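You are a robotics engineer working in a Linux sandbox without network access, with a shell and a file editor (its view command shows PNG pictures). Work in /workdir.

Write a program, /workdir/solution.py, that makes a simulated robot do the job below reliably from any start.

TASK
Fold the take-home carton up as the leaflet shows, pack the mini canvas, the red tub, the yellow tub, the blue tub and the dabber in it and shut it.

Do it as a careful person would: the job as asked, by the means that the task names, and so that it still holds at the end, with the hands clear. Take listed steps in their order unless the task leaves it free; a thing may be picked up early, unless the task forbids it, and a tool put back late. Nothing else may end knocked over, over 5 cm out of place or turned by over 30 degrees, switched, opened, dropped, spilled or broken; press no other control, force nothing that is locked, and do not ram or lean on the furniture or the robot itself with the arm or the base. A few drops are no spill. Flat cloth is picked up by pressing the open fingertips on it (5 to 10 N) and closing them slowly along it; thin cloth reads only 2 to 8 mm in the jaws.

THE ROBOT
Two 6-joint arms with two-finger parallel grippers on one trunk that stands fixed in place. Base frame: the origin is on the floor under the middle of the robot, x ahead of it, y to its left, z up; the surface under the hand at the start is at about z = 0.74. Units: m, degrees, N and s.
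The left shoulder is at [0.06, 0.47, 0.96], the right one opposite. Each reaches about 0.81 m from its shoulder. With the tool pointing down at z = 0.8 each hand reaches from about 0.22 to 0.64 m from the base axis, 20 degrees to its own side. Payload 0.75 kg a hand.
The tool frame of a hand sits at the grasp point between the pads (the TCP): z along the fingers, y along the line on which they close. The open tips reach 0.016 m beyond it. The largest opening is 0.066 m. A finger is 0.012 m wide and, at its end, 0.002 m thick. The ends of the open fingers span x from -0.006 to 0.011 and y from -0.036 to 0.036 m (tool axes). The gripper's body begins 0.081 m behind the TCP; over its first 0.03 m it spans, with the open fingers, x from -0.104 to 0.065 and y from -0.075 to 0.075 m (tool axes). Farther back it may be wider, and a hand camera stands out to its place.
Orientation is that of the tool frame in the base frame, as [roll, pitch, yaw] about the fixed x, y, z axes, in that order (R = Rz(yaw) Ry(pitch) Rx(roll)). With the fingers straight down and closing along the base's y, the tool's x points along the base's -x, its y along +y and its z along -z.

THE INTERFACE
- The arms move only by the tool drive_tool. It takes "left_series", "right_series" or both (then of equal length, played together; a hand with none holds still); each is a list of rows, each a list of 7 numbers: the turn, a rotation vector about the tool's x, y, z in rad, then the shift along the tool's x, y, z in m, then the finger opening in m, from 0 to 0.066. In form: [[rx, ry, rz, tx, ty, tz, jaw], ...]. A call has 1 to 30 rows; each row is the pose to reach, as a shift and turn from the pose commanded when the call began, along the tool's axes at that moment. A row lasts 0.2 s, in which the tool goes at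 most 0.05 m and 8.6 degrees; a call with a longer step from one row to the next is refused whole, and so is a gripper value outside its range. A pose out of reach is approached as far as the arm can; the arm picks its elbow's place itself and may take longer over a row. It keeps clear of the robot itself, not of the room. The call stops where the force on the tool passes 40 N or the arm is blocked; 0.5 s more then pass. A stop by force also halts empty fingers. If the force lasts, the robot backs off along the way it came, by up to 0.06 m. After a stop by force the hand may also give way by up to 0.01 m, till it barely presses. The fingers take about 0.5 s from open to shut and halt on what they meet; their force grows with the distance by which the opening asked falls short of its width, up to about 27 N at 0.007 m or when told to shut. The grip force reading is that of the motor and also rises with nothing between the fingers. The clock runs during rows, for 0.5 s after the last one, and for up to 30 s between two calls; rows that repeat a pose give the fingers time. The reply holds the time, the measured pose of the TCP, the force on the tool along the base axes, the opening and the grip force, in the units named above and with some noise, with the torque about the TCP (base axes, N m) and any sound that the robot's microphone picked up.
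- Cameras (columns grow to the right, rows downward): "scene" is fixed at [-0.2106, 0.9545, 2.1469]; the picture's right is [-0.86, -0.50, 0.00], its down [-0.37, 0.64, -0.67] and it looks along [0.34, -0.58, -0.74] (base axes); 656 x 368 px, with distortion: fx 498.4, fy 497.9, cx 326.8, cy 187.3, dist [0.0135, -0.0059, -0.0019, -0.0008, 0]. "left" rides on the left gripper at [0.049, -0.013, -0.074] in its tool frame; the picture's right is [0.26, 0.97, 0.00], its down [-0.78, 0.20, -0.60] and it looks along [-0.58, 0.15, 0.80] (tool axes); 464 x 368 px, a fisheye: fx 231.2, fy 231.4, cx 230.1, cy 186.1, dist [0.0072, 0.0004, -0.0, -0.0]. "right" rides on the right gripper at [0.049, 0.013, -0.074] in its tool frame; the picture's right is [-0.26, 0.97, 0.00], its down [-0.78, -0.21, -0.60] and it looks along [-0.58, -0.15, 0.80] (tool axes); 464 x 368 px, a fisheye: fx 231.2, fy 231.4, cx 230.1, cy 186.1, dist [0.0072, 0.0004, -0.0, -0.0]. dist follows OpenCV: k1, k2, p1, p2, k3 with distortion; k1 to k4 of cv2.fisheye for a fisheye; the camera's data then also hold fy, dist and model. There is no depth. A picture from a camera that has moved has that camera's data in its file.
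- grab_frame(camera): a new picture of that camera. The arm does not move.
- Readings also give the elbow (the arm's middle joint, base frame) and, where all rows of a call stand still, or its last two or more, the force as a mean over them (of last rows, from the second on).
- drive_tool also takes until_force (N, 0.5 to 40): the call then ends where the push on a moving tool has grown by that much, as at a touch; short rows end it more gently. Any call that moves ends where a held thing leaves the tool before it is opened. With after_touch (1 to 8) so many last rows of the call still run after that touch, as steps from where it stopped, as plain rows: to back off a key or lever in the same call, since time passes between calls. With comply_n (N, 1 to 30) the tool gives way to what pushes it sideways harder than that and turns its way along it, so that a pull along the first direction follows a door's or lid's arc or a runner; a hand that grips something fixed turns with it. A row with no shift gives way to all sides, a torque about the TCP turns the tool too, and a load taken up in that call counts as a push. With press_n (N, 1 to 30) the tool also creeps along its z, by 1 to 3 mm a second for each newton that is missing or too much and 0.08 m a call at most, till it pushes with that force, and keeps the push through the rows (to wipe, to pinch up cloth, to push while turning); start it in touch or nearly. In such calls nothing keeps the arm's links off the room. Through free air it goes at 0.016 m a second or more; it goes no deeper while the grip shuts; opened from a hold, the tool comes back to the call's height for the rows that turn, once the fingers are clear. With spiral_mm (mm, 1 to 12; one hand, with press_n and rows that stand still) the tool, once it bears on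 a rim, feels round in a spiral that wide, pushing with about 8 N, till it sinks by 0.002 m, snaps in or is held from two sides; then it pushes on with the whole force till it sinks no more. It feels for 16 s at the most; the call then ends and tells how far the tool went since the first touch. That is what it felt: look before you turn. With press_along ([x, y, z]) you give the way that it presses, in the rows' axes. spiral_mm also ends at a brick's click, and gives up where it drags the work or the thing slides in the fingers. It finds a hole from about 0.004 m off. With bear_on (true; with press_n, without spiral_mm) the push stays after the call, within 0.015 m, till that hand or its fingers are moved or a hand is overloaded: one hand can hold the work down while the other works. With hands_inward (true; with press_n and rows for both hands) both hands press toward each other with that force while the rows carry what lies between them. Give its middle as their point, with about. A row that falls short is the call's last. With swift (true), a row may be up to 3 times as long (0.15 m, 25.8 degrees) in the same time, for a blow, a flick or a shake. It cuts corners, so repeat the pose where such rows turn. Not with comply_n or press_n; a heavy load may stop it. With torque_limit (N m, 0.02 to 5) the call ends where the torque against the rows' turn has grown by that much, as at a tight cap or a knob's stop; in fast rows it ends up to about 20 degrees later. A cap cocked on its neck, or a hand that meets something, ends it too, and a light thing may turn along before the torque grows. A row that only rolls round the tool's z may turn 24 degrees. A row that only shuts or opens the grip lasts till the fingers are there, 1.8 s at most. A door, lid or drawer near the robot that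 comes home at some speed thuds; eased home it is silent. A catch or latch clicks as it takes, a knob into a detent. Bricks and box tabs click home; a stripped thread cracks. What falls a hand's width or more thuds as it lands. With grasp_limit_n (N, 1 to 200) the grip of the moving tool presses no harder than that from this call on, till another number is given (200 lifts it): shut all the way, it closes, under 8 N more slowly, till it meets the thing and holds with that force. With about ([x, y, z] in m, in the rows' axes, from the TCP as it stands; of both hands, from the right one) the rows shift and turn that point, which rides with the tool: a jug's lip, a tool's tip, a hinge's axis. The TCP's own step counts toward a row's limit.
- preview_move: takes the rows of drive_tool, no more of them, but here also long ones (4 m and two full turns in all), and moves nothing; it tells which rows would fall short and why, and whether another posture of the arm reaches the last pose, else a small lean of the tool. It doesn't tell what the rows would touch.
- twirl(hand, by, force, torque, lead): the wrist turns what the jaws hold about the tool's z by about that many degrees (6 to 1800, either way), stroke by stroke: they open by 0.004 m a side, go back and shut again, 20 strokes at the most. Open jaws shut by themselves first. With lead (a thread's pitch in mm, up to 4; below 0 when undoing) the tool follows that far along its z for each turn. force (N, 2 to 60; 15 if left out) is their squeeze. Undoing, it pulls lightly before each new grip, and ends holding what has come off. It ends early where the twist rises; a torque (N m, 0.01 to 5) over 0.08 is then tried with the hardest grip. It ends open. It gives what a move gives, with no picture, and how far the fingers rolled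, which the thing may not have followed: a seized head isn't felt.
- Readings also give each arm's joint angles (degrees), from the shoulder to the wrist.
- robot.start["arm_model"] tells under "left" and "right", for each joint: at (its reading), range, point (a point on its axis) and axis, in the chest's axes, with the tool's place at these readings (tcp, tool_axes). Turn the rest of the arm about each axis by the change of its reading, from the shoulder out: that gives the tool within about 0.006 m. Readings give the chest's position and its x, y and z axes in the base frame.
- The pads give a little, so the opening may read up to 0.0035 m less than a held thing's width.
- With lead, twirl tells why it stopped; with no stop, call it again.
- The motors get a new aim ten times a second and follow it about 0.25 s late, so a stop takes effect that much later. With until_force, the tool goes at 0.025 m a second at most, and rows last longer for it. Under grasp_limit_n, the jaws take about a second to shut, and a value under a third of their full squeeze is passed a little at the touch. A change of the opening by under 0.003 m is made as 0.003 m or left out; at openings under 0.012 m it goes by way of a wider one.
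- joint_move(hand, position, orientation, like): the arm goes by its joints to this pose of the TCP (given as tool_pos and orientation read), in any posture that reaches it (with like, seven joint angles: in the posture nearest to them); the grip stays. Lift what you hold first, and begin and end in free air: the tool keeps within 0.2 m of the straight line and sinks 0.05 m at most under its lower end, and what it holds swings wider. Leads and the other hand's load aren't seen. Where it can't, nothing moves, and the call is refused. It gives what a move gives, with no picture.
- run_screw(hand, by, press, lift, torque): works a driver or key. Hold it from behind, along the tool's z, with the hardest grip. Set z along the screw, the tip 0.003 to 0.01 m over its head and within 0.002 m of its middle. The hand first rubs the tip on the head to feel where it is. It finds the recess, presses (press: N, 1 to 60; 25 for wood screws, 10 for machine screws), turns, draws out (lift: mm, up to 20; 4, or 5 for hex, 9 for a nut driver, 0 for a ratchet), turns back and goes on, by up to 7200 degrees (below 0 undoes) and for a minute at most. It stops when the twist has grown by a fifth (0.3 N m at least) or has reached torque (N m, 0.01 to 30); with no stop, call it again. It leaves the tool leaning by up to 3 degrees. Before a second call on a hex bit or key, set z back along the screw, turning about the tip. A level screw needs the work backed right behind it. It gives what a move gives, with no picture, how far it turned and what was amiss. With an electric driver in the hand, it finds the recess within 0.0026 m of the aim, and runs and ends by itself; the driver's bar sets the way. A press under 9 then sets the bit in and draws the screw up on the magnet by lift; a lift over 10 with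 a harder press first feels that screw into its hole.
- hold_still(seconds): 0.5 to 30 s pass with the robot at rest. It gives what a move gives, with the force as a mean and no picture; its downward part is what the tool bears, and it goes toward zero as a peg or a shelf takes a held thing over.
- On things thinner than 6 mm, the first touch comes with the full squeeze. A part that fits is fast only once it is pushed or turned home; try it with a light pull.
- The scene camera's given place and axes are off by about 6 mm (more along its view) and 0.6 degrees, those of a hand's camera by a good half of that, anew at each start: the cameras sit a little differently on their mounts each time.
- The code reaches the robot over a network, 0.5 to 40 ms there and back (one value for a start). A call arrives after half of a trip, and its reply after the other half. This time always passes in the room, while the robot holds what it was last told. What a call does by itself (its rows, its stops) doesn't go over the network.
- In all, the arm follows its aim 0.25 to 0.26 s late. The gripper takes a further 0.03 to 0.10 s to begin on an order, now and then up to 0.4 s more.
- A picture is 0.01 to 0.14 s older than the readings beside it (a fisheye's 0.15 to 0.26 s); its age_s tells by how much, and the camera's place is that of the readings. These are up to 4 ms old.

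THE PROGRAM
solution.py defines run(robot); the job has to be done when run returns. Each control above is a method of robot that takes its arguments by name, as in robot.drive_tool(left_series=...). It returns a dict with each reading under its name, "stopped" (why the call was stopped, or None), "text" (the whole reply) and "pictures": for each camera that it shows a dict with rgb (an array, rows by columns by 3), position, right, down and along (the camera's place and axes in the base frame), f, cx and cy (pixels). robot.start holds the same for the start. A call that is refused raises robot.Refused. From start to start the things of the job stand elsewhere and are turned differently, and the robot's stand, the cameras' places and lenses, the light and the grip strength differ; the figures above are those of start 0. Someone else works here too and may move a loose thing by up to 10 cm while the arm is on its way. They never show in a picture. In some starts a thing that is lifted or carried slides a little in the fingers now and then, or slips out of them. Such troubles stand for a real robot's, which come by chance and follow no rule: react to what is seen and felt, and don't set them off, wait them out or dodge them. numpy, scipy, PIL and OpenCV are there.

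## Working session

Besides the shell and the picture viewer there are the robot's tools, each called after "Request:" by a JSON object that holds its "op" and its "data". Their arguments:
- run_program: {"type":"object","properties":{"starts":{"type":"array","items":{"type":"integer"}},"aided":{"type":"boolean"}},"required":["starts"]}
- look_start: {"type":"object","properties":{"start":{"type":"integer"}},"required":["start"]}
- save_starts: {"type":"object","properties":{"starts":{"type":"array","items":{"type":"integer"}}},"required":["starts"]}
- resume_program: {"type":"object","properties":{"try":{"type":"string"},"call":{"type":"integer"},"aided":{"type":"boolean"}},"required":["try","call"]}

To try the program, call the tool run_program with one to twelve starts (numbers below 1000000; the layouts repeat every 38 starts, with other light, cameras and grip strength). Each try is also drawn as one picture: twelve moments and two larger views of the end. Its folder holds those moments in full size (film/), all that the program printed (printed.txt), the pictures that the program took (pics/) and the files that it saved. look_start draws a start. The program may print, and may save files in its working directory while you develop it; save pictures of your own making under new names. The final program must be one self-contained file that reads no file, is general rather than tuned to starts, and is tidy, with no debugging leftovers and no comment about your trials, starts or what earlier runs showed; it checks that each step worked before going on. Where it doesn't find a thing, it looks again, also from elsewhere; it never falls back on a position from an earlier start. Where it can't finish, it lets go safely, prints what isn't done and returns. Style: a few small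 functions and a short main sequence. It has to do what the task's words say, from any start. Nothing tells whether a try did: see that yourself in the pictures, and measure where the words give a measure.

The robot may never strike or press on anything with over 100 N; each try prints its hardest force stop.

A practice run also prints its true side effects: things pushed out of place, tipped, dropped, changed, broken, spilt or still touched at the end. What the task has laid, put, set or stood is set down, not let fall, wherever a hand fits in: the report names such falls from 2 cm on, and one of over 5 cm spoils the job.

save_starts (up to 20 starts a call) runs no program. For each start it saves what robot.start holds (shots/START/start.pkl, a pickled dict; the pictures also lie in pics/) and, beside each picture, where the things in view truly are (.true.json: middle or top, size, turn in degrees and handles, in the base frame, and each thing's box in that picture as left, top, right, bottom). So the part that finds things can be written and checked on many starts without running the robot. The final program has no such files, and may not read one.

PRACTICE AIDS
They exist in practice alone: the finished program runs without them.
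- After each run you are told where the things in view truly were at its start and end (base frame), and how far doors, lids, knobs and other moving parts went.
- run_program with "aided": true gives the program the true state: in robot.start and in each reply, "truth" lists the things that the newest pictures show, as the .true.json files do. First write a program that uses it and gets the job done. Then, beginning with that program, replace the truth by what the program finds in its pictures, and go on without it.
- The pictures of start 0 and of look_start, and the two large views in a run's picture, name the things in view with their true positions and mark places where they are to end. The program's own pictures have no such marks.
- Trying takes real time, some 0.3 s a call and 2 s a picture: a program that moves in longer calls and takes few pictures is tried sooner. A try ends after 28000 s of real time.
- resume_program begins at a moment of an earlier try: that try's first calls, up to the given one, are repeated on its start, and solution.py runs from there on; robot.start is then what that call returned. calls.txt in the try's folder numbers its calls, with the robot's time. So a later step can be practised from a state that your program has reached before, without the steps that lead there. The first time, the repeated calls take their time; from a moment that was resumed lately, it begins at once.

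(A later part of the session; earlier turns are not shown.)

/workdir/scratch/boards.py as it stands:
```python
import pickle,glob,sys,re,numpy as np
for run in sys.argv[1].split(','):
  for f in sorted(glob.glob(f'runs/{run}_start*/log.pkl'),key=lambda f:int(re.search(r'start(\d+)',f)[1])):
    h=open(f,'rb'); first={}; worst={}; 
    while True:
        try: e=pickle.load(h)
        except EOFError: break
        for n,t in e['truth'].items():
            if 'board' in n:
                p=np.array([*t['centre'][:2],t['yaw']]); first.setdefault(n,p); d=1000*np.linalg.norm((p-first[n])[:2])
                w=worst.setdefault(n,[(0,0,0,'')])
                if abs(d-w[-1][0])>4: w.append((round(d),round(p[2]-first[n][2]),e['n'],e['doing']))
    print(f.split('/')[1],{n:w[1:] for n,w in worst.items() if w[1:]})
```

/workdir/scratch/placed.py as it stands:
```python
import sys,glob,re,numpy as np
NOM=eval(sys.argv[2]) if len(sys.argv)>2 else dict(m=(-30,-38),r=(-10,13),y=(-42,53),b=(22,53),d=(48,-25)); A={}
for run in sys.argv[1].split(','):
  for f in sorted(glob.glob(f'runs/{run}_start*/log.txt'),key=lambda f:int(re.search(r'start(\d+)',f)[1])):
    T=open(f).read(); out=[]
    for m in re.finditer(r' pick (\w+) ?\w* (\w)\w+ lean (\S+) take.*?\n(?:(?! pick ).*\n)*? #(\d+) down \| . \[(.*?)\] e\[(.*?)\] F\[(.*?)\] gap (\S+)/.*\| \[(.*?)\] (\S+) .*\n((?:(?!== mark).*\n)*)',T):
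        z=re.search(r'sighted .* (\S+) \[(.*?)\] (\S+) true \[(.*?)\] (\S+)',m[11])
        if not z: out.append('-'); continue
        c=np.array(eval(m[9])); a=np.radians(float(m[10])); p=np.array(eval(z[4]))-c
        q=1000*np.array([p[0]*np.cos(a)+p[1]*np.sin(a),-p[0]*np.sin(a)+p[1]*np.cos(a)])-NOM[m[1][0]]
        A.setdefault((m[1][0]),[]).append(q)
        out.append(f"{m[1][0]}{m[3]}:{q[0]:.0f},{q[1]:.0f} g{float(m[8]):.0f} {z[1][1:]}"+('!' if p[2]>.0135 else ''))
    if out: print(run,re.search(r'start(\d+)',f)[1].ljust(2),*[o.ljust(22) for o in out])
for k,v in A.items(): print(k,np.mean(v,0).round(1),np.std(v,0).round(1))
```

```bash
cd /workdir && cp -r src old/src_057 && for d in runs/057_start*; do echo "$(basename $d): $(grep -cE '^ACT' $d/log.txt) acts, clicks $(grep -o 'click' $d/log.txt | wc -l), $(grep -c UPSET $d/log.txt) upsets, $(grep -E 'GAVEUP|FINISHED|ERROR|thud' $d/log.txt | tr '\n' ' ')"; done; python3 scratch/placed.py 057 "dict(m=(-35,-39),r=(1,19),y=(-42,57),b=(43,57),d=(48,-28))"; python3 scratch/boards.py 057; grep -E '^ACT|^MOVE|GAVEUP|DONE|UPSET|FINISHED|ERROR|thud|click' runs/057_start79/log.txt | cut -c1-70 | tr '\n' ';'
```

```text
057_start121: 31 acts, clicks 2, 0 upsets, FINISHED 
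057_start124: 32 acts, clicks 2, 1 upsets, FINISHED 
057_start76: 33 acts, clicks 2, 1 upsets, FINISHED 
057_start78: 33 acts, clicks 2, 2 upsets, FINISHED 
057_start79: 47 acts, clicks 2, 12 upsets, FINISHED 
057_start80: 36 acts, clicks 2, 1 upsets, FINISHED 
057_start81: 33 acts, clicks 2, 1 upsets, FINISHED 
057_start84: 32 acts, clicks 2, 0 upsets, FINISHED 
057_start88: 31 acts, clicks 2, 0 upsets, FINISHED 
057_start89: 31 acts, clicks 2, 0 upsets, FINISHED 
057_start90: 32 acts, clicks 2, 0 upsets, FINISHED 
057_start91: 32 acts, clicks 2, 0 upsets, FINISHED 
057 76 m0:-3,1 g49 .66        r-27:0,1 g35 .55       y-15:3,2 g35 .52       b15:-1,-2 g35 .56      d0:-6,18 g16 .58      
057 78 m0:2,-5 g50 .68        y-15:-1,1 g35 .51      b-15:-0,2 g35 .53      d0:3,-4 g16 .65       
057 79 m-15:10,8 g50 .69      r-27:-3,16 g35 .51     y-15:-3,14 g35 .42     b-27:-1,-0 g35 .52     d0:17,37 g16 .54      
057 80 m0:2,6 g50 .70         r-27:-0,12 g34 .51     y0:-5,7 g35 .53        b-15:-1,6 g35 .47      d0:-1,-4 g16 .68      
057 81 m0:0,5 g49 .70         r-27:-3,12 g34 .52     y0:-6,9 g35 .53        b-27:-0,1 g35 .54      d0:-1,4 g16 .63       
057 84 m0:-7,7 g50 .67        r-27:0,4 g35 .54       y0:-7,7 g35 .54        b-15:-2,0 g35 .54      d0:1,0 g16 .69        
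057 88 m0:1,8 g50 .68         r-27:-0,11 g34 .52     y-15:-6,5 g35 .51      b-15:4,8 g33 .46       d0:-3,7 g16 .66       
057 89 m0:-5,4 g50 .65        r-27:-1,9 g34 .53      y-15:-3,1 g35 .54      b-27:-1,5 g35 .51      d0:-6,13 g16 .58      
057 90 m0:-5,1 g49 .68        r-27:1,1 g35 .54       y-15:-3,5 g35 .53      b-27:-1,3 g35 .50      d0:0,0 g16 .71        
057 91 m0:-3,8 g50 .69        r-27:1,12 g34 .51      y-15:-1,5 g35 .47      b-15:3,6 g34 .45       d0:-1,-4 g16 .66      
057 121 m0:-4,5 g50 .68        r-27:-1,9 g35 .54      y0:-1,8 g35 .52        b-15:-0,4 g35 .50      d0:-0,-6 g16 .66      
057 124 m0:6,-3 g50 .69        r-27:3,1 g35 .54       y0:-3,7 g35 .54        b-15:-3,-5 g35 .54     d0:6,-14 g16 .61      
m [-0.5  3.7] [4.8 4.1]
r [-0.3  8.1] [1.5 5.1]
y [-3.1  6. ] [2.7 3.6]
b [-0.3  2.3] [1.9 3.8]
d [0.7 4. ] [ 5.7 13.1]
057_start76 {}
057_start78 {}
057_start79 {'tub board': [(6, -3, 487, 'lay')], 'canvas board': [(5, -1, 904, 'pick')]}
057_start80 {}
057_start81 {'tub board': [(9, 0, 317, 'crease_lip'), (21, -3, 449, 'carry')]}
057_start84 {}
057_start88 {'tub board': [(11, 2, 585, 'pick')]}
057_start89 {}
057_start90 {'canvas board': [(7, 0, 576, 'pick')]}
057_start91 {}
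057_start121 {'canvas board': [(11, 6, 274, 'crease_lip')]}
057_start124 {}
MOVE slide [ 0.428 -0.15 ] -5;ACT sideR lift 5.7;UPSET 35 stopped in row 14 (left hand): the force on the tool passed i;ACT sideR lift 5.0;ACT sideR lay 9.5;MOVE carry [ 0.428 -0.09 ] 5;ACT sideL lift 4.1;ACT sideL lay 7.8;ACT fearR fold_ear 4.6;MOVE carry [ 0.448 -0.09 ] 6;ACT fearL fold_ear 4.3;MOVE carry [ 0.428 -0.09 ] 16;ACT bearR fold_ear 6.5;MOVE carry [ 0.448 -0.09 ] 6;ACT bearL fold_ear 3.3;ACT front lift 7.4;ACT front crease_lip 2.3;ACT front roll_front 8.7;   !! 344 heard: click, click stopped in row 2 (right hand): the held ;DONE 0 470;MOVE carry [ 0.448 -0.115] 9;ACT wingR lift 3.6;UPSET 392 stopped in row 4 (left hand): the arm was blocked; the comma;MOVE carry [ 0.448 -0.115] 9;ACT wingR lift 4.4;UPSET 433 stopped in row 3 (left hand): the arm was blocked (hand on s;ACT wingR lift 0.4;ACT wingR lay 4.5;MOVE carry [ 0.448 -0.135] -11;ACT wingL lift 1.8;UPSET 523 stopped in row 4 (left hand): the force on the tool passed i;ACT wingL lift 1.8;UPSET 542 stopped in row 5 (left hand): the force on the tool passed i;MOVE carry [ 0.428 -0.175] -11;ACT wingL lift 5.0;ACT wingL lay 10.8;ACT flap lift 5.7;ACT flap lift 4.9;MOVE carry [ 0.448 -0.155] -1;ACT flap lay 6.4;DONE 1 924;MOVE carry [ 0.448 -0.085] 0;ACT back lift_lid 5.8;MOVE carry [ 0.428 -0.085] -10;ACT back raise_back 3.0;ACT back raise_back 10.6;UPSET 777 the carton does not look as expected;ACT back raise_back 10.3;ACT back raise_back 10.6;DONE 2 1067;ACT mini canvas search 4;ACT mini canvas pick 10.9;ACT mini canvas place 4;MOVE carry [ 0.428 -0.085] 0;ACT red tub pick 6.6;ACT red tub place 4;ACT yellow tub pick 8.8;ACT yellow tub place 4;ACT blue tub pick 1.8;ACT blue tub place 4;ACT dabber pick 13.7;UPSET 911 stopped in row 3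 (right hand): the held thing left the tool;;ACT dabber place 4;UPSET 919 nothing is in the jaws;ACT dabber search 4;ACT dabber pick 13.9;ACT dabber place 4;DONE 3 1220;ACT lid shut 13.3;UPSET 962 the carton does not look as expected;ACT lid shut 7.1;UPSET 980 the lid is blocked;ACT lid shut 9.4;UPSET 999 the lid is blocked;ACT lid shut 8.5;UPSET 1025 stopped in row 2 (left hand): the force on the tool passed ;ACT lid shut 5.5;DONE 4 1358;FINISHED;
```

```bash
cd /workdir && sed -n '/^DONE 2/,/^DONE 3/p' runs/057_start78/log.txt | cut -c1-170 | head -70
```

```text
DONE 2 717
== mark 556 mini canvas
ACT mini canvas search 4
 see 559 lr 0.80 0.69x18 0.80x60 top+7 inner-6
 sighted mini canvas 0.09 [0.2675 0.585  0.74  ] 90 true [0.51, -0.366, 0.754] 70.0
 sighted mini canvas 0.67 [ 0.5125 -0.36    0.746 ] 66 true [0.51, -0.366, 0.754] 70.0
 sighted red tub 0.59 [0.525 0.5   0.746] 0 true [0.523, 0.503, 0.756] 143.0
 sighted red tub -0.05 [ 0.6875 -0.415   0.74  ] 0 true [0.523, 0.503, 0.756] 143.0
 sighted yellow tub 0.57 [0.4825 0.4425 0.746 ] 0 true [0.48, 0.445, 0.756] -177.0
 sighted yellow tub 0.05 [ 0.545 -0.355  0.746] 0 true [0.48, 0.445, 0.756] -177.0
 sighted blue tub 0.50 [0.4425 0.385  0.746 ] 0 true [0.437, 0.387, 0.756] -137.0
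 sighted blue tub -0.05 [ 0.6875 -0.415   0.74  ] 0 true [0.437, 0.387, 0.756] -137.0
 sighted dabber 0.13 [0.26   0.2175 0.74  ] 126 true [0.617, -0.409, 0.754] 160.0
 sighted dabber 0.60 [ 0.625 -0.405  0.746] 162 true [0.617, -0.409, 0.754] 160.0
  -> 559 t=721 [ 0.397 -0.081] 0 top=90(83) inner=90(96)
== mark 559 mini canvas
ACT mini canvas pick 14.5
 pick mini canvas right lean 0 take 13.8 put 14.5
 sighted mini canvas 0.68 [ 0.5065 -0.366   0.746 ] 72 true [0.51, -0.366, 0.754] 70.0
 sighted mini canvas 0.68 [ 0.5095 -0.366   0.746 ] 72 true [0.51, -0.366, 0.754] 70.0
 #566 low | r [121 -283  13] e[8 2 4] F[1 0 3] gap 65.9/0 | lid=-1 | [0.396, -0.083, 0.741] 0.0 0
 #567 grip | r [118 -284  9] e[5 1 1] F[-3 -1 3] gap 49.6/12 | | [0.396, -0.083, 0.741] 0.0 0
  -> 568 t=733 [ 0.397 -0.081] 0 top=90(83) inner=90(96)
== mark 568 mini canvas
ACT mini canvas place 4
 see 571 lr 0.63 0.73x34 0.63x122 top+7 inner-6 flap+4
 see 571 lr 0.64 0.73x35 0.64x123 top+7 inner-7 flap+4
 #573 down | r [-37 -41  4] e[-3 -2 -0] F[-1 -1 7] gap 49.6/12 | | [0.396, -0.083, 0.741] 0.0 0
 sighted mini canvas 0.68 [ 0.363  -0.1258  0.7428] 180 true [0.363, -0.127, 0.751] -179.0
  -> 576 t=740 [ 0.397 -0.081] 0 top=90(83) inner=89(96) flap=72(68)
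== mark 576 red tub
ACT red tub pick 8.9
 pick red tub left lean -27 take 13.8 put 11.6
 sighted red tub 0.57 [0.523 0.498 0.746] 0 true [0.523, 0.503, 0.756] 143.0
 sighted red tub 0.57 [0.522 0.496 0.746] 0 true [0.523, 0.503, 0.756] 143.0
 #583 low | l [133 579 13] e[3 -0 1] F[-3 1 4] gap 60.0/0 | | [0.395, -0.087, 0.741] 0.0 0
 #584 grip | l [133 577 12] e[3 -2 0] F[-3 0 3] gap 35.0/11 | | [0.395, -0.087, 0.741] 0.0 0
  -> 585 t=752 [ 0.397 -0.081] 0 top=90(83) inner=89(96)
== mark 585 red tub
ACT red tub place 4
   !! 586 stopped in row 13 (left hand): the held thing left the tool; 
UPSET 586 stopped in row 13 (left hand): the held thing left the tool; the commanded pose is now the measured one
 see 593 lr 0.87 0.85x178 0.87x293 top+7 inner-6 flap+5
  -> 593 t=763 [ 0.393 -0.087] 0 top=90(83)
== mark 593 red tub
ACT red tub place 4
UPSET 594 nothing is in the jaws
 see 601 lr 0.91 0.90x179 0.91x295 top+7 inner-6 flap+4
  -> 601 t=773 [ 0.395 -0.088] 1 top=90(83)
== mark 601 red tub
ACT red tub search 4
 see 604 lr 0.76 0.60x8 0.76x45 top+7 inner-6 flap+4
 sighted red tub -0.05 [0.29   0.4225 0.74  ] 0 true [0.395, -0.062, 0.753] -11.0
 sighted red tub -0.05 [ 0.25 -0.53  0.74] 0 true [0.395, -0.062, 0.753] -11.0
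 see 607 lr 0.90 0.91x178 0.90x294 top+8 inner-6 flap+4
 sighted red tub -0.05 [0.635 0.26  0.74 ] 0 true [0.395, -0.062, 0.753] -11.0
 sighted red tub 0.44 [ 0.3925 -0.0625  0.7428] 0 true [0.395, -0.062, 0.753] -11.0
 sighted red tub -0.05 [ 0.66   -0.3625  0.74  ] 0 true [0.395, -0.062, 0.753] -11.0
 sighted red tub 0.12 [ 0.4    -0.0625  0.7428] 0 true [0.395, -0.062, 0.753] -11.0
  -> 607 t=776 [ 0.394 -0.087] 1 top=91(83)
== mark 607 yellow tub
ACT yellow tub pick 9.2
 pick yellow tub left lean -15 take 14.7 put 10.7
 sighted yellow tub 0.54 [0.4805 0.4405 0.746 ] 0 true [0.48, 0.445, 0.756] -177.0
 sighted yellow tub 0.58 [0.4785 0.4415 0.746 ] 0 true [0.48, 0.445, 0.756] -177.0
 #614 low | l [99 527 12] e[4 -1 1] F[-1 -1 3] gap 60.0/0 | | [0.395, -0.087, 0.741] 0.0 0
 #615 grip | l [98 528 12] e[4 -1 0] F[-4 -0 3] gap 35.0/12 | | [0.395, -0.087, 0.741] 0.0 0
  -> 616 t=787 [ 0.394 -0.087] 1 top=91(83)
== mark 616 yellow tub
ACT yellow tub place 4
```

```bash
cd /workdir && sed -n '/^ACT dabber pick/,$p' runs/057_start79/log.txt | cut -c1-210
```

```text
ACT dabber pick 13.7
 pick dabber right lean 0 take 11.6 put 13.7
 sighted dabber 0.66 [ 0.611 -0.494  0.746] 60 true [0.625, -0.499, 0.754] 63.0
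 sighted dabber 0.63 [ 0.612 -0.495  0.746] 60 true [0.625, -0.499, 0.754] 63.0
 #909 low | r [231 -394  15] e[6 -2 9] F[2 1 3] gap 41.0/0 | | [0.435, -0.097, 0.741] -1.0 0
 #910 grip | r [230 -395  12] e[4 -3 5] F[-10 -1  3] gap 16.7/13 | | [0.435, -0.097, 0.741] -1.0 0
   !! 911 stopped in row 3 (right hand): the held thing left the tool; 
UPSET 911 stopped in row 3 (right hand): the held thing left the tool; the commanded pose is now the measured one
 see 918 lr 0.74 0.88x130 0.74x275 top+5 inner-4 mm+21
  -> 918 t=1188 [ 0.422 -0.08 ] -2 wingL=96(96)
== mark 918 dabber
ACT dabber place 4
UPSET 919 nothing is in the jaws
 see 926 lr 0.75 0.87x120 0.75x258 top+5 inner-4 mm+22
  -> 926 t=1197 [ 0.423 -0.079] -2 wingR=94(97)
== mark 926 dabber
ACT dabber search 4
 see 929 lr 0.60 0.41x10 0.60x47 top+5 inner-4 mm+21
 sighted dabber 0.25 [0.3375 0.445  0.74  ] 90 true [0.629, -0.501, 0.754] 68.0
 sighted dabber 0.56 [ 0.61   -0.5075  0.746 ] 72 true [0.629, -0.501, 0.754] 68.0
  -> 929 t=1199 [ 0.425 -0.078] -1
== mark 929 dabber
ACT dabber pick 13.9
 pick dabber right lean 0 take 13.6 put 13.9
 sighted dabber 0.66 [ 0.616  -0.5035  0.746 ] 66 true [0.629, -0.501, 0.754] 68.0
 sighted dabber 0.66 [ 0.617  -0.5045  0.746 ] 66 true [0.629, -0.501, 0.754] 68.0
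 #936 low | r [206 -426  12] e[5 -4 6] F[2 0 3] gap 41.0/0 | | [0.435, -0.097, 0.741] -1.0 0
 #937 grip | r [204 -425  9] e[3 -4 2] F[-10 -0  3] gap 16.3/13 | | [0.435, -0.097, 0.741] -1.0 0
  -> 938 t=1212 [ 0.425 -0.078] -1
== mark 938 dabber
ACT dabber place 4
 see 941 lr 0.75 0.58x14 0.75x73 top+5 inner-4 bearR+9 mm+24
 #944 down | r [51 -26  8] e[3 1 4] F[0 0 9] gap 16.3/13 | | [0.435, -0.097, 0.741] -1.0 0
 sighted dabber 0.54 [ 0.4897 -0.0981  0.7428] 78 true [0.5, -0.089, 0.751] 75.0
  -> 947 t=1220 [ 0.427 -0.075] -1 bearR=94(86)
DONE 3 1220
== mark 947 lid
ACT lid shut 13.3
 stances front r along 0 lean 0 tilt 0 side -1 score 13.3; back l along 0 lean 0 tilt 0 side 1 score 14.6;
 see 950 rl 0.62 0.46x215 0.62x419 top+5 inner-4 flap+4 mm+22
 see 950 rl 0.47 0.47x355 0.22x158 top+5 inner-4 flap+4 mm+8
 #955 swing | l [-7 189 183] e[-6 2 -6] F[-1 1 -5] gap 0.0/23 | hold 27 | front=91 top=94 inner=85 lid=3 | [0.444, -0.09, 0.741] 0.0 0
 #956 swing | l [-5 102 73] e[-4 -3 -1] F[-7 7 3] gap 0.0/23 | hold 27 | back=82 lid=5 bearR=89 | [0.444, -0.09, 0.741] 0.0 0
 #957 swing | l [7 75 86] e[8 12 -7] F[-6 11 4] gap 0.0/23 | hold 27 | back=91 lid=30 bearL=94 bearR=94 | [0.444, -0.09, 0.741] 0.0 0
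 #958 swing | l [-2 72 60] e[-1 -3 -0] F[-7 7 5] gap 63.8/0 | hold 27 | lid=59 | [0.444, -0.09, 0.741] 0.0 0
 #959 swing | l [-2 71 57] e[-1 -1 4] F[-10 14 11] gap 63.5/0 | hold 26 | lid=64 | [0.444, -0.09, 0.741] 0.0 0
 see 962 lr 0.39 0.08x48 0.39x258 top-5 inner+6 back+30 lid+31 bearL+7 bearR+4 mm+94 yaw+4
 see 962 lr 0.41 0.14x55 0.41x264 top-5 inner+6 back+30 lid+31 bearL+8 bearR+4 mm+92
UPSET 962 the carton does not look as expected
 see 969 lr 0.79 0.74x33 0.79x207 top-5 inner+6 lid-12 flap+4 bearL+7
  -> 969 t=1245 [ 0.418 -0.175] -8 inner=90(84) back=51(nan) lid=16(28) bearL=96(89)
== mark 969 lid
ACT lid shut 7.1
 stances front r along 0 lean -8 tilt 0 side -1 score 13.1; back l along 0 lean -8 tilt 0 side 1 score 7.1;
 see 972 rl 0.63 0.51x203 0.63x302 top-5 inner+7 lid-8 wingR-5
 see 972 rl 0.49 0.49x291 0.20x89 top-5 inner+6 lid-8 wingR-5 mm+12
 #977 swing | l [4 111 131] e[-0 1 -0] F[-6 5 3] gap 0.0/23 | hold 7 | lid=36 wingR=97 | [0.418, -0.167, 0.741] -7.0 0
 #978 swing | l [-1 76 80] e[-5 -2 -3] F[-9 9 3] gap 0.0/23 | hold 5 | lid=47 bearL=90 bearR=90 | [0.418, -0.167, 0.741] -7.0 0
 #979 swing | l [-0 70 78] e[-5 -11 13] F[-8 5 9] gap 62.7/0 | hold 5 | back=85 lid=75 | [0.418, -0.167, 0.741] -7.0 0
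UPSET 980 the lid is blocked
 see 987 lr 0.78 0.77x37 0.78x197 top-5 inner+5 bearL+7 mm+8
  -> 987 t=1266 [ 0.412 -0.173] -6 back=44(nan) lid=36(35) bearL=96(89)
== mark 987 lid
ACT lid shut 9.4
 stances front r along 0 lean 8 tilt 0 side -1 score 12.9; back l along 0 lean -8 tilt 0 side 1 score 9.4;
 see 990 rl 0.80 0.78x197 0.80x288 top-5 inner+5 wingR-6 mm+11
 #995 swing | l [3 109 130] e[-1 -1 -2] F[-8 7 3] gap 0.0/22 | hold 4 | lid=42 | [0.418, -0.167, 0.742] -7.0 0
 #996 swing | l [-1 74 78] e[-6 -4 -6] F[-10  9  3] gap 0.0/23 | hold 4 | back=83 lid=54 | [0.417, -0.169, 0.742] -6.0 0
 #997 swing | l [2 72 74] e[-3 -8 9] F[-8 6 10] gap 62.3/0 | hold 3 | lid=68 | [0.417, -0.169, 0.741] -7.0 0
 #998 swing | l [2 65 68] e[-3 -7 15] F[-9 8 17] gap 62.3/0 | hold 2 | back=87 lid=80 flap=58 | [0.417, -0.169, 0.741] -7.0 0
UPSET 999 the lid is blocked
 see 1006 lr 0.79 0.78x38 0.79x204 top-5 inner+5 bearL+6 mm+9
  -> 1006 t=1289 [ 0.412 -0.176] -6 wingR=90(nan)
== mark 1006 lid
ACT lid shut 8.5
 stances front r along 0 lean -18 tilt 0 side -1 score 12.0; back l along 0 lean -8 tilt 0 side 1 score 8.5;
 see 1009 rl 0.75 0.71x211 0.75x280 top-5 inner+5 wingR-6 mm+9
 #1014 swing | l [-4 120 73] e[-9 -2 -2] F[-9 8 2] gap 63.8/0 | hold 5 | back=70 lid=48 | [0.417, -0.171, 0.742] -6.0 0
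 #1015 swing | l [1 81 64] e[-4 0 -0] F[-11 11  8] gap 63.5/0 | hold 5 | back=90 | [0.419, -0.172, 0.742] -7.0 0
 #1016 swing | l [8 75 63] e[3 2 9] F[-12 16 13] gap 63.5/0 | hold 7 | lid=54 bearL=91 bearR=91 | [0.424, -0.176, 0.742] -9.0 0
 see 1019 lr 0.74 0.75x44 0.74x171 top-5 wingR-6 mm+10
== mark 1019 ajar
 #1021 first | r [-2 -76 173] e[2 2 1] F[0 -1 -4] gap 0.0/22 | hold 9 | flap=57 | [0.426, -0.18, 0.741] -9.0 0
 #1022 tuck | r [-3 -66 133] e[2 2 2] F[-3 -7 5] gap 0.0/23 | l [7 72 69] e[6 -1 9] F[1 2 10] gap 63.5/0 | lid=56 flap=107 | [0.426, -0.18, 0.741] -9.0 0
 #1023 tuck | r [-3 -68 72] e[2 11 4] F[3 -3 3] gap 0.0/23 | l [12 58 69] e[6 -13 35] F[-9 16 24] gap 63.1/0 | flap=128 bearL=94 bearR=94 | [0.429, -0.194, 0.741] -11.0 0
 #1024 tuck | r [-8 -82 45] e[-3 2 -1] F[-2 -5 7] gap 0.0/22 | l [13 57 68] e[7 -14 42] F[1 6 34] gap 61.6/0 | lid=60 flap=111 bearR=96 | [0.43, -0.196, 0.741] -10.0 0
   !! 1025 stopped in row 2 (left hand): the force on the tool passed its limit at 46 N ; 
UPSET 1025 stopped in row 2 (left hand): the force on the tool passed its limit at 46 N (the readings are from after the stop); the commanded pose is now the measured one
 see 1032 lr 0.80 0.56x32 0.80x226 top-5 inner+6 flap-4 bearL+4
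  -> 1032 t=1320 [ 0.424 -0.195] -9
== mark 1032 lid
ACT lid shut 5.5
 stances front r along 0 lean 0 tilt 0 side -1 score 13.9; back l along 0 lean -18 tilt 0 side 1 score 5.5;
 see 1035 rl 0.83 0.79x173 0.83x213 top-4 inner+6 wingR-7 mm+7
 #1040 swing | l [-8 117 74] e[-13 -7 -2] F[-10  8  4] gap 65.7/0 | hold 3 | back=67 lid=47 bearL=90 | [0.43, -0.197, 0.741] -10.0 0
 #1041 swing | l [-5 79 57] e[-10 -4 -8] F[-11 10  3] gap 65.7/1 | hold 3 | back=82 lid=63 bearR=90 | [0.431, -0.199, 0.741] -10.0 0
 #1042 swing | l [0 73 48] e[-5 -1 -6] F[-12 11  3] gap 65.7/0 | hold 2 | back=87 lid=71 flap=62 | [0.433, -0.199, 0.741] -10.0 0
 see 1045 lr 0.77 0.78x44 0.77x208 top-4 flap+7 wingR-7 mm+10
== mark 1045 ajar
 #1047 first | r [1 -90 143] e[1 2 4] F[-0 1 -4] gap 0.0/22 | hold 6 | lid=63 | [0.436, -0.201, 0.741] -11.0 0
 #1048 tuck | r [-2 -72 110] e[-2 5 3] F[-1 -3 3] gap 0.0/23 | l [11 82 58] e[7 3 3] F[9 -7 -3] gap 65.7/0 | back=83 lid=66 flap=93 | [0.434, -0.198, 0.741] -13.0 0
 #1049 tuck | r [-4 -72 69] e[-4 6 2] F[1 -2 3] gap 0.0/23 | l [6 68 48] e[1 -5 7] F[-4 9 7] gap 66.1/1 | back=90 lid=69 flap=120 | [0.432, -0.202, 0.741] -12.0 0
 #1050 tuck | r [-5 -79 42] e[-5 5 -3] F[2 1 2] gap 0.0/23 | l [5 69 38] e[-0 -4 5] F[8 -4 11] gap 66.1/0 | back=86 flap=109 | [0.43, -0.203, 0.741] -12.0 0
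 #1051 tuck | r [-6 -80 42] e[-6 6 -3] F[3 5 -0] gap 0.0/22 | l [3 70 35] e[-2 -3 -0] F[-4 3 11] gap 66.1/1 | | [0.43, -0.203, 0.741] -12.0 0
 #1052 in | r [-48 -149 116] e[2 -6 0] F[5 2 -4] gap 66.1/0 | hold 7 | lid=94 | [0.433, -0.196, 0.741] -12.0 0
 see 1054 lr 0.82 0.86x40 0.82x231 top-4 lid-5 wingR-6 mm+10
 #1056 home | l [8 81 28] e[3 7 -4] F[3 -4 5] gap 66.1/1 | r [2 -73 46] e[2 -6 -1] F[-1 -3 14] gap 0.0/23 | flap=85 | [0.432, -0.19, 0.741] -12.0 0
 #1059 off | l [12 126 80] e[6 8 1] F[12 -10 -3] gap 65.7/0 | | [0.432, -0.189, 0.741] -12.0 0
 see 1062 lr 0.84 0.90x87 0.84x279 top-4 inner+6 lid-4 flap+7
  -> 1062 t=1358 [ 0.427 -0.192] -10 back=89(88) lid=91(94) flap=92(85) bearL=92(89)
DONE 4 1358
FINISHED
== mark 1062 end
```

```bash
cd /workdir && sed -n '/^DONE 1/,/^ACT dabber pick/p' runs/057_start79/log.txt | grep -E "^ see|^ACT|^MOVE|UPSET|->|WRONG|MENDED|down" | cut -c1-190
```

```text
MOVE carry [ 0.448 -0.085] 0
 see 716 r 0.83 0.83x180 top+6 inner-5
 see 724 lr 0.79 0.66x64 0.79x259 top+6 inner-5
  -> 724 t=938 [ 0.446 -0.085] 1
ACT back lift_lid 5.8
 see 727 lr 0.78 0.77x109 0.78x361 top+7 inner-4 flap+6
 see 732 l 0.78 0.78x111 top+7 inner-4 flap+7
 see 743 lr 0.85 0.91x134 0.85x429 top+5 inner-6
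  -> 743 t=960 [ 0.458 -0.079] 1 back=7(nan)
MOVE carry [ 0.428 -0.085] -10
 see 745 r 0.82 0.82x195 top+5 inner-6
 see 753 lr 0.86 0.79x35 0.86x276 top+5 inner-7
  -> 753 t=976 [ 0.426 -0.082] -10 inner=89(95)
ACT back raise_back 3.0
 see 756 lr 0.80 0.78x156 0.80x276 top+4 inner-7
 see 760 l 0.76 0.76x163 top+4 inner-7 flap+4
 see 771 lr 0.58 0.51x246 0.58x398 top+7 inner-5 mm+11
  -> 771 t=1003 [ 0.435 -0.079] -10 top=91(84) lid=31(nan)
ACT back raise_back 10.6
 see 774 lr 0.56 0.43x234 0.56x347 top+7 inner-4 lid+31 mm+10
WRONG 774 {'lid': 31}
 see 774 lr 0.41 0.41x356 0.30x114 top+7 inner-4 lid+31
 see 777 l 0.39 0.39x237 top+7 inner-4 lid+32 mm+15
 see 777 l 0.34 0.34x185 top+7 inner-4 lid+32 mm+15
UPSET 777 the carton does not look as expected
 see 784 lr 0.75 0.69x109 0.75x258 top+6 inner-5 lid+30
WRONG 784 {'lid': 30}
  -> 784 t=1019 [ 0.449 -0.079] -12 lid=30(-0)
ACT back raise_back 10.3
 see 787 lr 0.67 0.60x198 0.67x311 top+7 inner-4 lid+29
WRONG 787 {'lid': 29}
 see 790 l 0.56 0.56x204 top+7 lid+29
WRONG 790 {'lid': 29}
 see 790 l 0.57 0.57x208 top+7 lid+29
WRONG 790 {'lid': 29}
 see 801 lr 0.83 0.86x248 0.83x385 top+4 inner-7
  -> 801 t=1043 [ 0.465 -0.078] -12 inner=88(95) back=18(nan) lid=-0(nan) wingL=100(nan) wingR=90(nan)
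ACT back raise_back 10.6
 see 804 lr 0.78 0.79x198 0.78x307 top+4 inner-7
 see 806 l 0.71 0.71x196 inner-6 flap+4 mm+7
 see 817 lr 0.72 0.68x295 0.72x440 top+5 inner-5 mm+13
  -> 817 t=1067 [ 0.468 -0.07 ] -10 back=39(nan)
ACT mini canvas search 4
 see 820 lr 0.59 0.38x4 0.59x36 top+5 inner-5 wingL+4 mm+13
  -> 820 t=1072 [ 0.468 -0.07 ] -10
ACT mini canvas pick 10.9
  -> 829 t=1085 [ 0.468 -0.07 ] -10
ACT mini canvas place 4
 see 832 lr 0.58 0.43x12 0.58x117 top+5 inner-5 back+4 mm+14
 see 832 lr 0.60 0.56x11 0.60x116 top+5 inner-5 back+4 mm+14
 #835 down | r [-32 -36  8] e[4 3 4] F[-6 -9 7] gap 50.2/14 | back=36 | [0.478, -0.078, 0.741] -11.0 0
  -> 838 t=1094 [ 0.467 -0.069] -11
MOVE carry [ 0.428 -0.085] 0
 see 840 r 0.67 0.67x159 top+5 inner-5 back+4 mm+12
 see 848 lr 0.76 0.51x8 0.76x173 top+5 inner-5 back+5 wingL-5 mm+25
WRONG 848 {'mm': 25}
  -> 848 t=1108 [ 0.426 -0.074] -1 wingL=90(96)
ACT red tub pick 6.6
  -> 857 t=1119 [ 0.426 -0.074] -1
ACT red tub place 4
 see 860 rl 0.65 0.47x51 0.65x154 top+5 inner-5 back+5 bearR-4 mm+23
 #863 down | l [-2 15 17] e[-1 -5 10] F[-3 5 10] gap 35.0/13 | | [0.438, -0.096, 0.741] -1.0 0
  -> 866 t=1128 [ 0.425 -0.077] -1
ACT yellow tub pick 8.8
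  -> 875 t=1140 [ 0.425 -0.077] -1
ACT yellow tub place 4
 see 878 rl 0.48 0.48x216 0.44x160 top+5 back+5 wingL-5 bearR-4 mm+25
 see 878 rl 0.51 0.50x56 0.51x215 top+5 back+5 wingL-5 mm+20 yaw-4
 #881 down | l [-43 49 17] e[1 -4 11] F[-2 2 11] gap 35.0/13 | sideL=91 bearL=94 | [0.439, -0.099, 0.741] -1.0 0
  -> 884 t=1149 [ 0.423 -0.083] -5
ACT blue tub pick 1.8
  -> 893 t=1160 [ 0.423 -0.083] -5
ACT blue tub place 4
 see 896 rl 0.63 0.49x58 0.63x188 top+5 inner-5 back+5 bearL+5 mm+18 yaw-4
 see 896 rl 0.30 0.30x206 0.15x141 top+5 inner-5 back+5 bearL+5 mm+19
 #899 down | l [41 49 8] e[-1 -2 1] F[1 -0 2] gap 35.0/14 | bearL=92 bearR=86 | [0.435, -0.097, 0.741] -1.0 0
  -> 902 t=1169 [ 0.421 -0.084] -5 bearR=94(86)
ACT dabber pick 13.7
```

```bash
cd /workdir; ls; wc -l src/*; cat final.py; cat b.sh
```

```text
__pycache__
b.sh
dev
f.sh
final.py
g.sh
old
pics
r.sh
runs
scratch
seg.sh
shots
sim
solution.py
src
start0
    70 src/01_geo.py
    64 src/02_kin.py
    91 src/03_model.py
    92 src/04_view.py
   136 src/05_track.py
    92 src/06_find.py
   259 src/07_rig.py
   189 src/08_plan.py
   490 src/09_fold.py
   165 src/10_pack.py
   209 src/11_job.py
  1857 total
"""Builds the final solution.py from src, without the development lines."""
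import glob, re, sys
text = ''.join(open(f).read() for f in sorted(glob.glob('/workdir/src/[01]*.py')))
text = ''.join(l for l in text.splitlines(True) if not l.rstrip().endswith('#dev'))
text = re.sub(r""", tag=(f?'[^']*'|name)""", '', text)
text = re.sub(r'\n{4,}', '\n\n\n', text).rstrip() + '\n'
assert not re.search(r'\btag\b|#dev|truth|\.state\(|\bmark\(|debug', text), re.findall(r'.*(?:\btag\b|#dev|truth|\.state\(|\bmark\(|debug).*', text)
open(sys.argv[1] if len(sys.argv) > 1 else '/workdir/solution.py', 'w').write(text)
compile(text, 'solution.py', 'exec'); print(len(text.splitlines()), 'lines', len(text), 'chars')
#!/bin/bash
# b.sh "OPT dict" [extra dev files]: development build
cd /workdir; O=${1:-"{}"}; shift; { cat src/[01]*.py; echo; echo "OPT = $O"; cat dev/lab2.py; for f in "$@"; do cat dev/$f; done; } > solution.py; python3 -m py_compile solution.py
```

```bash
cd /workdir; cat src/05_track.py
```

```text
# ---------------------------------------------------------------- Keeping track of the carton

class Belief:
    """A Kalman filter over the carton's pose, its crease angles and the errors of both arms."""
    ANGLES, ARM = slice(6, 20), {'left': slice(20, 29), 'right': slice(29, 38)}

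    def __init__(self):
        self.start, self.x = on_table(0, 0, 0), np.zeros(38)
        self.P = np.diag(np.square([0.003] * 20 + [*np.radians([0.5, 0.6, 0.8, 2, 2, 2]), 0.002, 0.002, 0.002] * 2))
        self.views, self.score, self.edges, self.found = None, 0., np.zeros(len(NAMES)), np.zeros(len(NAMES))

    @property
    def share(self): return self.found.sum() / (self.edges.sum() + 5)
    def carton(self): return turned(self.start, self.x[:3], self.x[3:6])
    def angles(self): return dict(zip(HINGES, np.degrees(self.x[self.ANGLES])))
    def frames(self): return self.carton() @ np.array([*fold(self.angles()).values()])
    def loosen(self, part, sd): self.P[part, part] += np.diag(np.square(sd))

    def points(self):
        frames = self.frames()[EDGE_PANEL]
        return np.einsum('nij,nj->ni', frames[:, :3, :3], EDGE_POINT) + frames[:, :3, 3]

    def anew(self, parts=(), values=(), sds=()):
        """A copy with some parts of the state set afresh."""
        new = Belief()
        new.start, new.x, new.P = self.start, self.x.copy(), self.P.copy()
        for i, value, sd in zip(parts, values, sds):
            new.P[i, :] = new.P[:, i] = 0
            new.x[i], new.P[i, i] = value, sd ** 2
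        return new

    def guessing(self, angles, sd=7):
        return self.anew([6 + HINGES.index(name) for name in angles], np.radians([*angles.values()]), [np.radians(sd)] * len(angles))

    def jostled(self, shift):
        """A copy in which the carton may have been pushed by about this much."""
        new = self.anew()
        new.loosen(slice(2, 5), [5 * shift, shift, shift])
        return new

    def placed(self, T, shift=0.012, turn=3):
        """A copy in which the carton lies flat on the table within about this much of a pose."""
        new = self.anew(range(6), [0] * 6, [0.003, 0.003, np.radians(turn), shift, shift, 0.0003])
        new.start = on_table(*T[:2, 3], yaw_of(T))
        return new

    def true_tool(self, hand, T, q, sense=1):
        """Where a tool that is read at T really is; with sense -1, the reverse."""
        error = sense * jacobian(hand, q) @ self.x[self.ARM[hand]]
        return turned(T, error[:3], error[3:])

    def eye(self, view):
        return self.true_tool(view.hand, view.read, view.q) @ view.camera.mount

    def sight(self, view):
        """The edges in view: pixel, normal, kind (face, far side of a cut, fold, flat crease), whether they lie against the
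        table, the derivative of their shift by the state, their panel and their weight."""
        frames, eye, project = self.frames(), self.eye(view), view.camera.project
        R, top, crease = frames[EDGE_PANEL, :3, :3], EDGE_POINT[:, 2] > 0, EDGE_CREASE >= 0
        bend = np.where(crease, self.x[5 + EDGE_CREASE], 0)
        out, up = np.einsum('nij,nj->ni', R, EDGE_OUT), R[:, :, 2] * np.where(top, 1, -1)[:, None]
        p = self.points() - out * (top * np.tan(np.clip(bend, 0, 2.1) / 2) * CARD / 2)[:, None]
        uv, far = project(p, eye), norm(eye[:3, 3] - p)
        face, cut = (((eye[:3, 3] - p) * normal).sum(1) / far > 0.05 for normal in (up, out))
        k = np.flatnonzero((face | cut & ~crease) & (uv > 3).all(1) & (uv < np.subtract(view.rgb.shape[1::-1], 4)).all(1) & (p[:, 2] > TABLE_Z - 0.02))
        k = k[view.fingers[uv[k, 1].astype(int), uv[k, 0].astype(int)] == 0]
        hits = panel_hits(frames, eye[:3, 3], p[k])
        for own in (EDGE_PANEL, np.where(crease, EDGE_CREASE, EDGE_PANEL)):
            hits[own[k], np.arange(len(k))] = np.inf
        clear = hits.min(0) > 1 - 0.0005 / far[k]
        k, backed = k[clear], np.isfinite(hits.min(0)[clear])
        p, uv, face, cut, crease, bend, out, up = (a[k] for a in (p, uv, face, cut, crease, bend, out, up))
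        by_shift = np.stack([(project(p + 1e-4 * e, eye) - uv) / 1e-4 for e in np.eye(3)], -1)
        along = np.einsum('nij,nj->ni', by_shift, np.cross(up, out))
        normal = along[:, ::-1] * [1, -1] / norm(along)[:, None]
        normal *= np.sign(np.einsum('ni,nij,nj->n', normal, by_shift, np.where(face[:, None], out, up)))[:, None]
        g = np.einsum('ni,nij->nj', normal, by_shift)
        J = np.zeros((len(k), 38))
        J[:, :6] = np.c_[np.cross(p - frames[0, :3, 3], g), g]
        for j, name in enumerate(HINGES):
            J[:, 6 + j] = MOVED_BY[EDGE_PANEL[k], j] * (np.cross(p - apply(frames[j + 1], PANELS[name][1]), g) @ frames[j + 1, :3, :3] @ PANELS[name][2])
        J[:, self.ARM[view.hand]] = -np.c_[np.cross(p - view.read[:3, 3], g), g] @ jacobian(view.hand, view.q)
        kind = np.where(crease, np.where(abs(bend) < 0.45, 3, 2), np.where(face, np.where(cut | ~backed, 0, 2), 1))
        thin = abs((g * up).sum(1)) * CARD < 2.5
        outline = ~backed & (kind != 3) & (~cut | crease | thin & (p[:, 2] > TABLE_Z + 0.015))
        weight = np.clip(norm(along) / 800, 0, 1) * ~(thin & (kind == 1)) * np.array([1, 0.5, 0.5, 0.25])[kind]
        return [a[weight > 0] for a in (uv, normal, kind, outline, J, EDGE_PANEL[k], weight)]

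    def fitted(self, view):
        """A copy that is fitted to a picture, with each panel's edges in view, those that were found, and a score to compare guesses by."""
        new, info = self.anew(), np.linalg.inv(self.P)
        for doubt in (1, 0.6, 0.35, 0.2, 0.12, 0.07, 0.04, 0, 0):
            uv, normal, kind, outline, J, panel, weight = new.sight(view)
            if len(uv) < 15:
                return self.anew()
            sd = np.clip(doubt * np.sqrt(((J @ self.P) * J).sum(1)), 0, 20) + 0.8
            d, strength, hidden = view.edge_profiles(uv, normal, kind, outline, int(min(40, 2.5 * np.percentile(sd, 90))))
            before, after = np.roll(strength, 1, 1), np.roll(strength, -1, 1)
            likely = ((strength >= before) & (strength > after) & (abs(d) < d[-1])) * np.clip((strength - 0.012) / 0.08, 0, 1) * (1 + strength)
            at = d + (d[1] - d[0]) * np.clip((after - before) / (2 * (2 * strength - before - after) + 1e-6), -0.5, 0.5)
            weight, change = weight * ~hidden, np.zeros(38)
            for _ in range(4):
                pull = likely * np.exp(-0.5 * ((at - (J @ change)[:, None]) / sd[:, None]) ** 2)
                total = pull.sum(1)
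                trust = weight / (total + 0.15) / (2 * sd) ** 2
                A = J.T @ (J * (trust * total)[:, None]) + info
                change = np.linalg.solve(A, J.T @ (trust * (pull * at).sum(1)) - info @ (new.x - self.x))
            new.x += change
        P, moved = np.linalg.inv(A), new.x - self.x
        new.edges, new.found = (np.bincount(panel, part, len(NAMES)) for part in (weight, weight * (total > 0.15)))
        new.P, new.score = (P + P.T) / 2, (1.7 * new.found - 0.7 * new.edges).sum() - 0.5 * moved @ info @ moved
        new.debug = uv, normal, kind, hidden, total, (pull * at).sum(1) / (total + 1e-9) #dev
        return new

    def seeing(self, views):
        """A copy that is fitted to those of the pictures that bear it out."""
        new, fits = self.anew(), []
        for view in views:
            fits.append(new.fitted(view))
            new = fits[-1] if fits[-1].share > 0.45 else new
        new.views = views
        new.score, new.edges, new.found = (sum(parts) for parts in zip(*((fit.score, fit.edges, fit.found) for fit in fits)))
        new.fits = " ".join(f"{fit.share:.2f}x{fit.edges.sum():.0f}" for fit in fits) #dev
        return new

    def mended(self, views, fixed):
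        """This fitted belief, or a clearly better one with other angles for the panels that fit worst."""
        best, lack = self, (self.edges - 1.3 * self.found) * [name in HINGES and name not in fixed for name in NAMES]
        for i in [i for i in lack.argsort()[:-3:-1] if lack[i] > 3]:
            angles = best.angles()[NAMES[i]] + np.array([0, -14, 14, -30, 30, -48])
            same, *others = (best.guessing({NAMES[i]: angle}, 6).seeing(views) for angle in angles[(angles > -25) & (angles < 115) | (angles == angles[0])])
            rivals = [rival for rival in others if rival.found[i] > max(same.found[i] + 4, 0.75 * rival.edges[i]) and rival.score > same.score + 6]
            best = max(rivals, key=lambda belief: belief.score, default=same if same.found[i] > best.found[i] + 4 else best)
        return best
```

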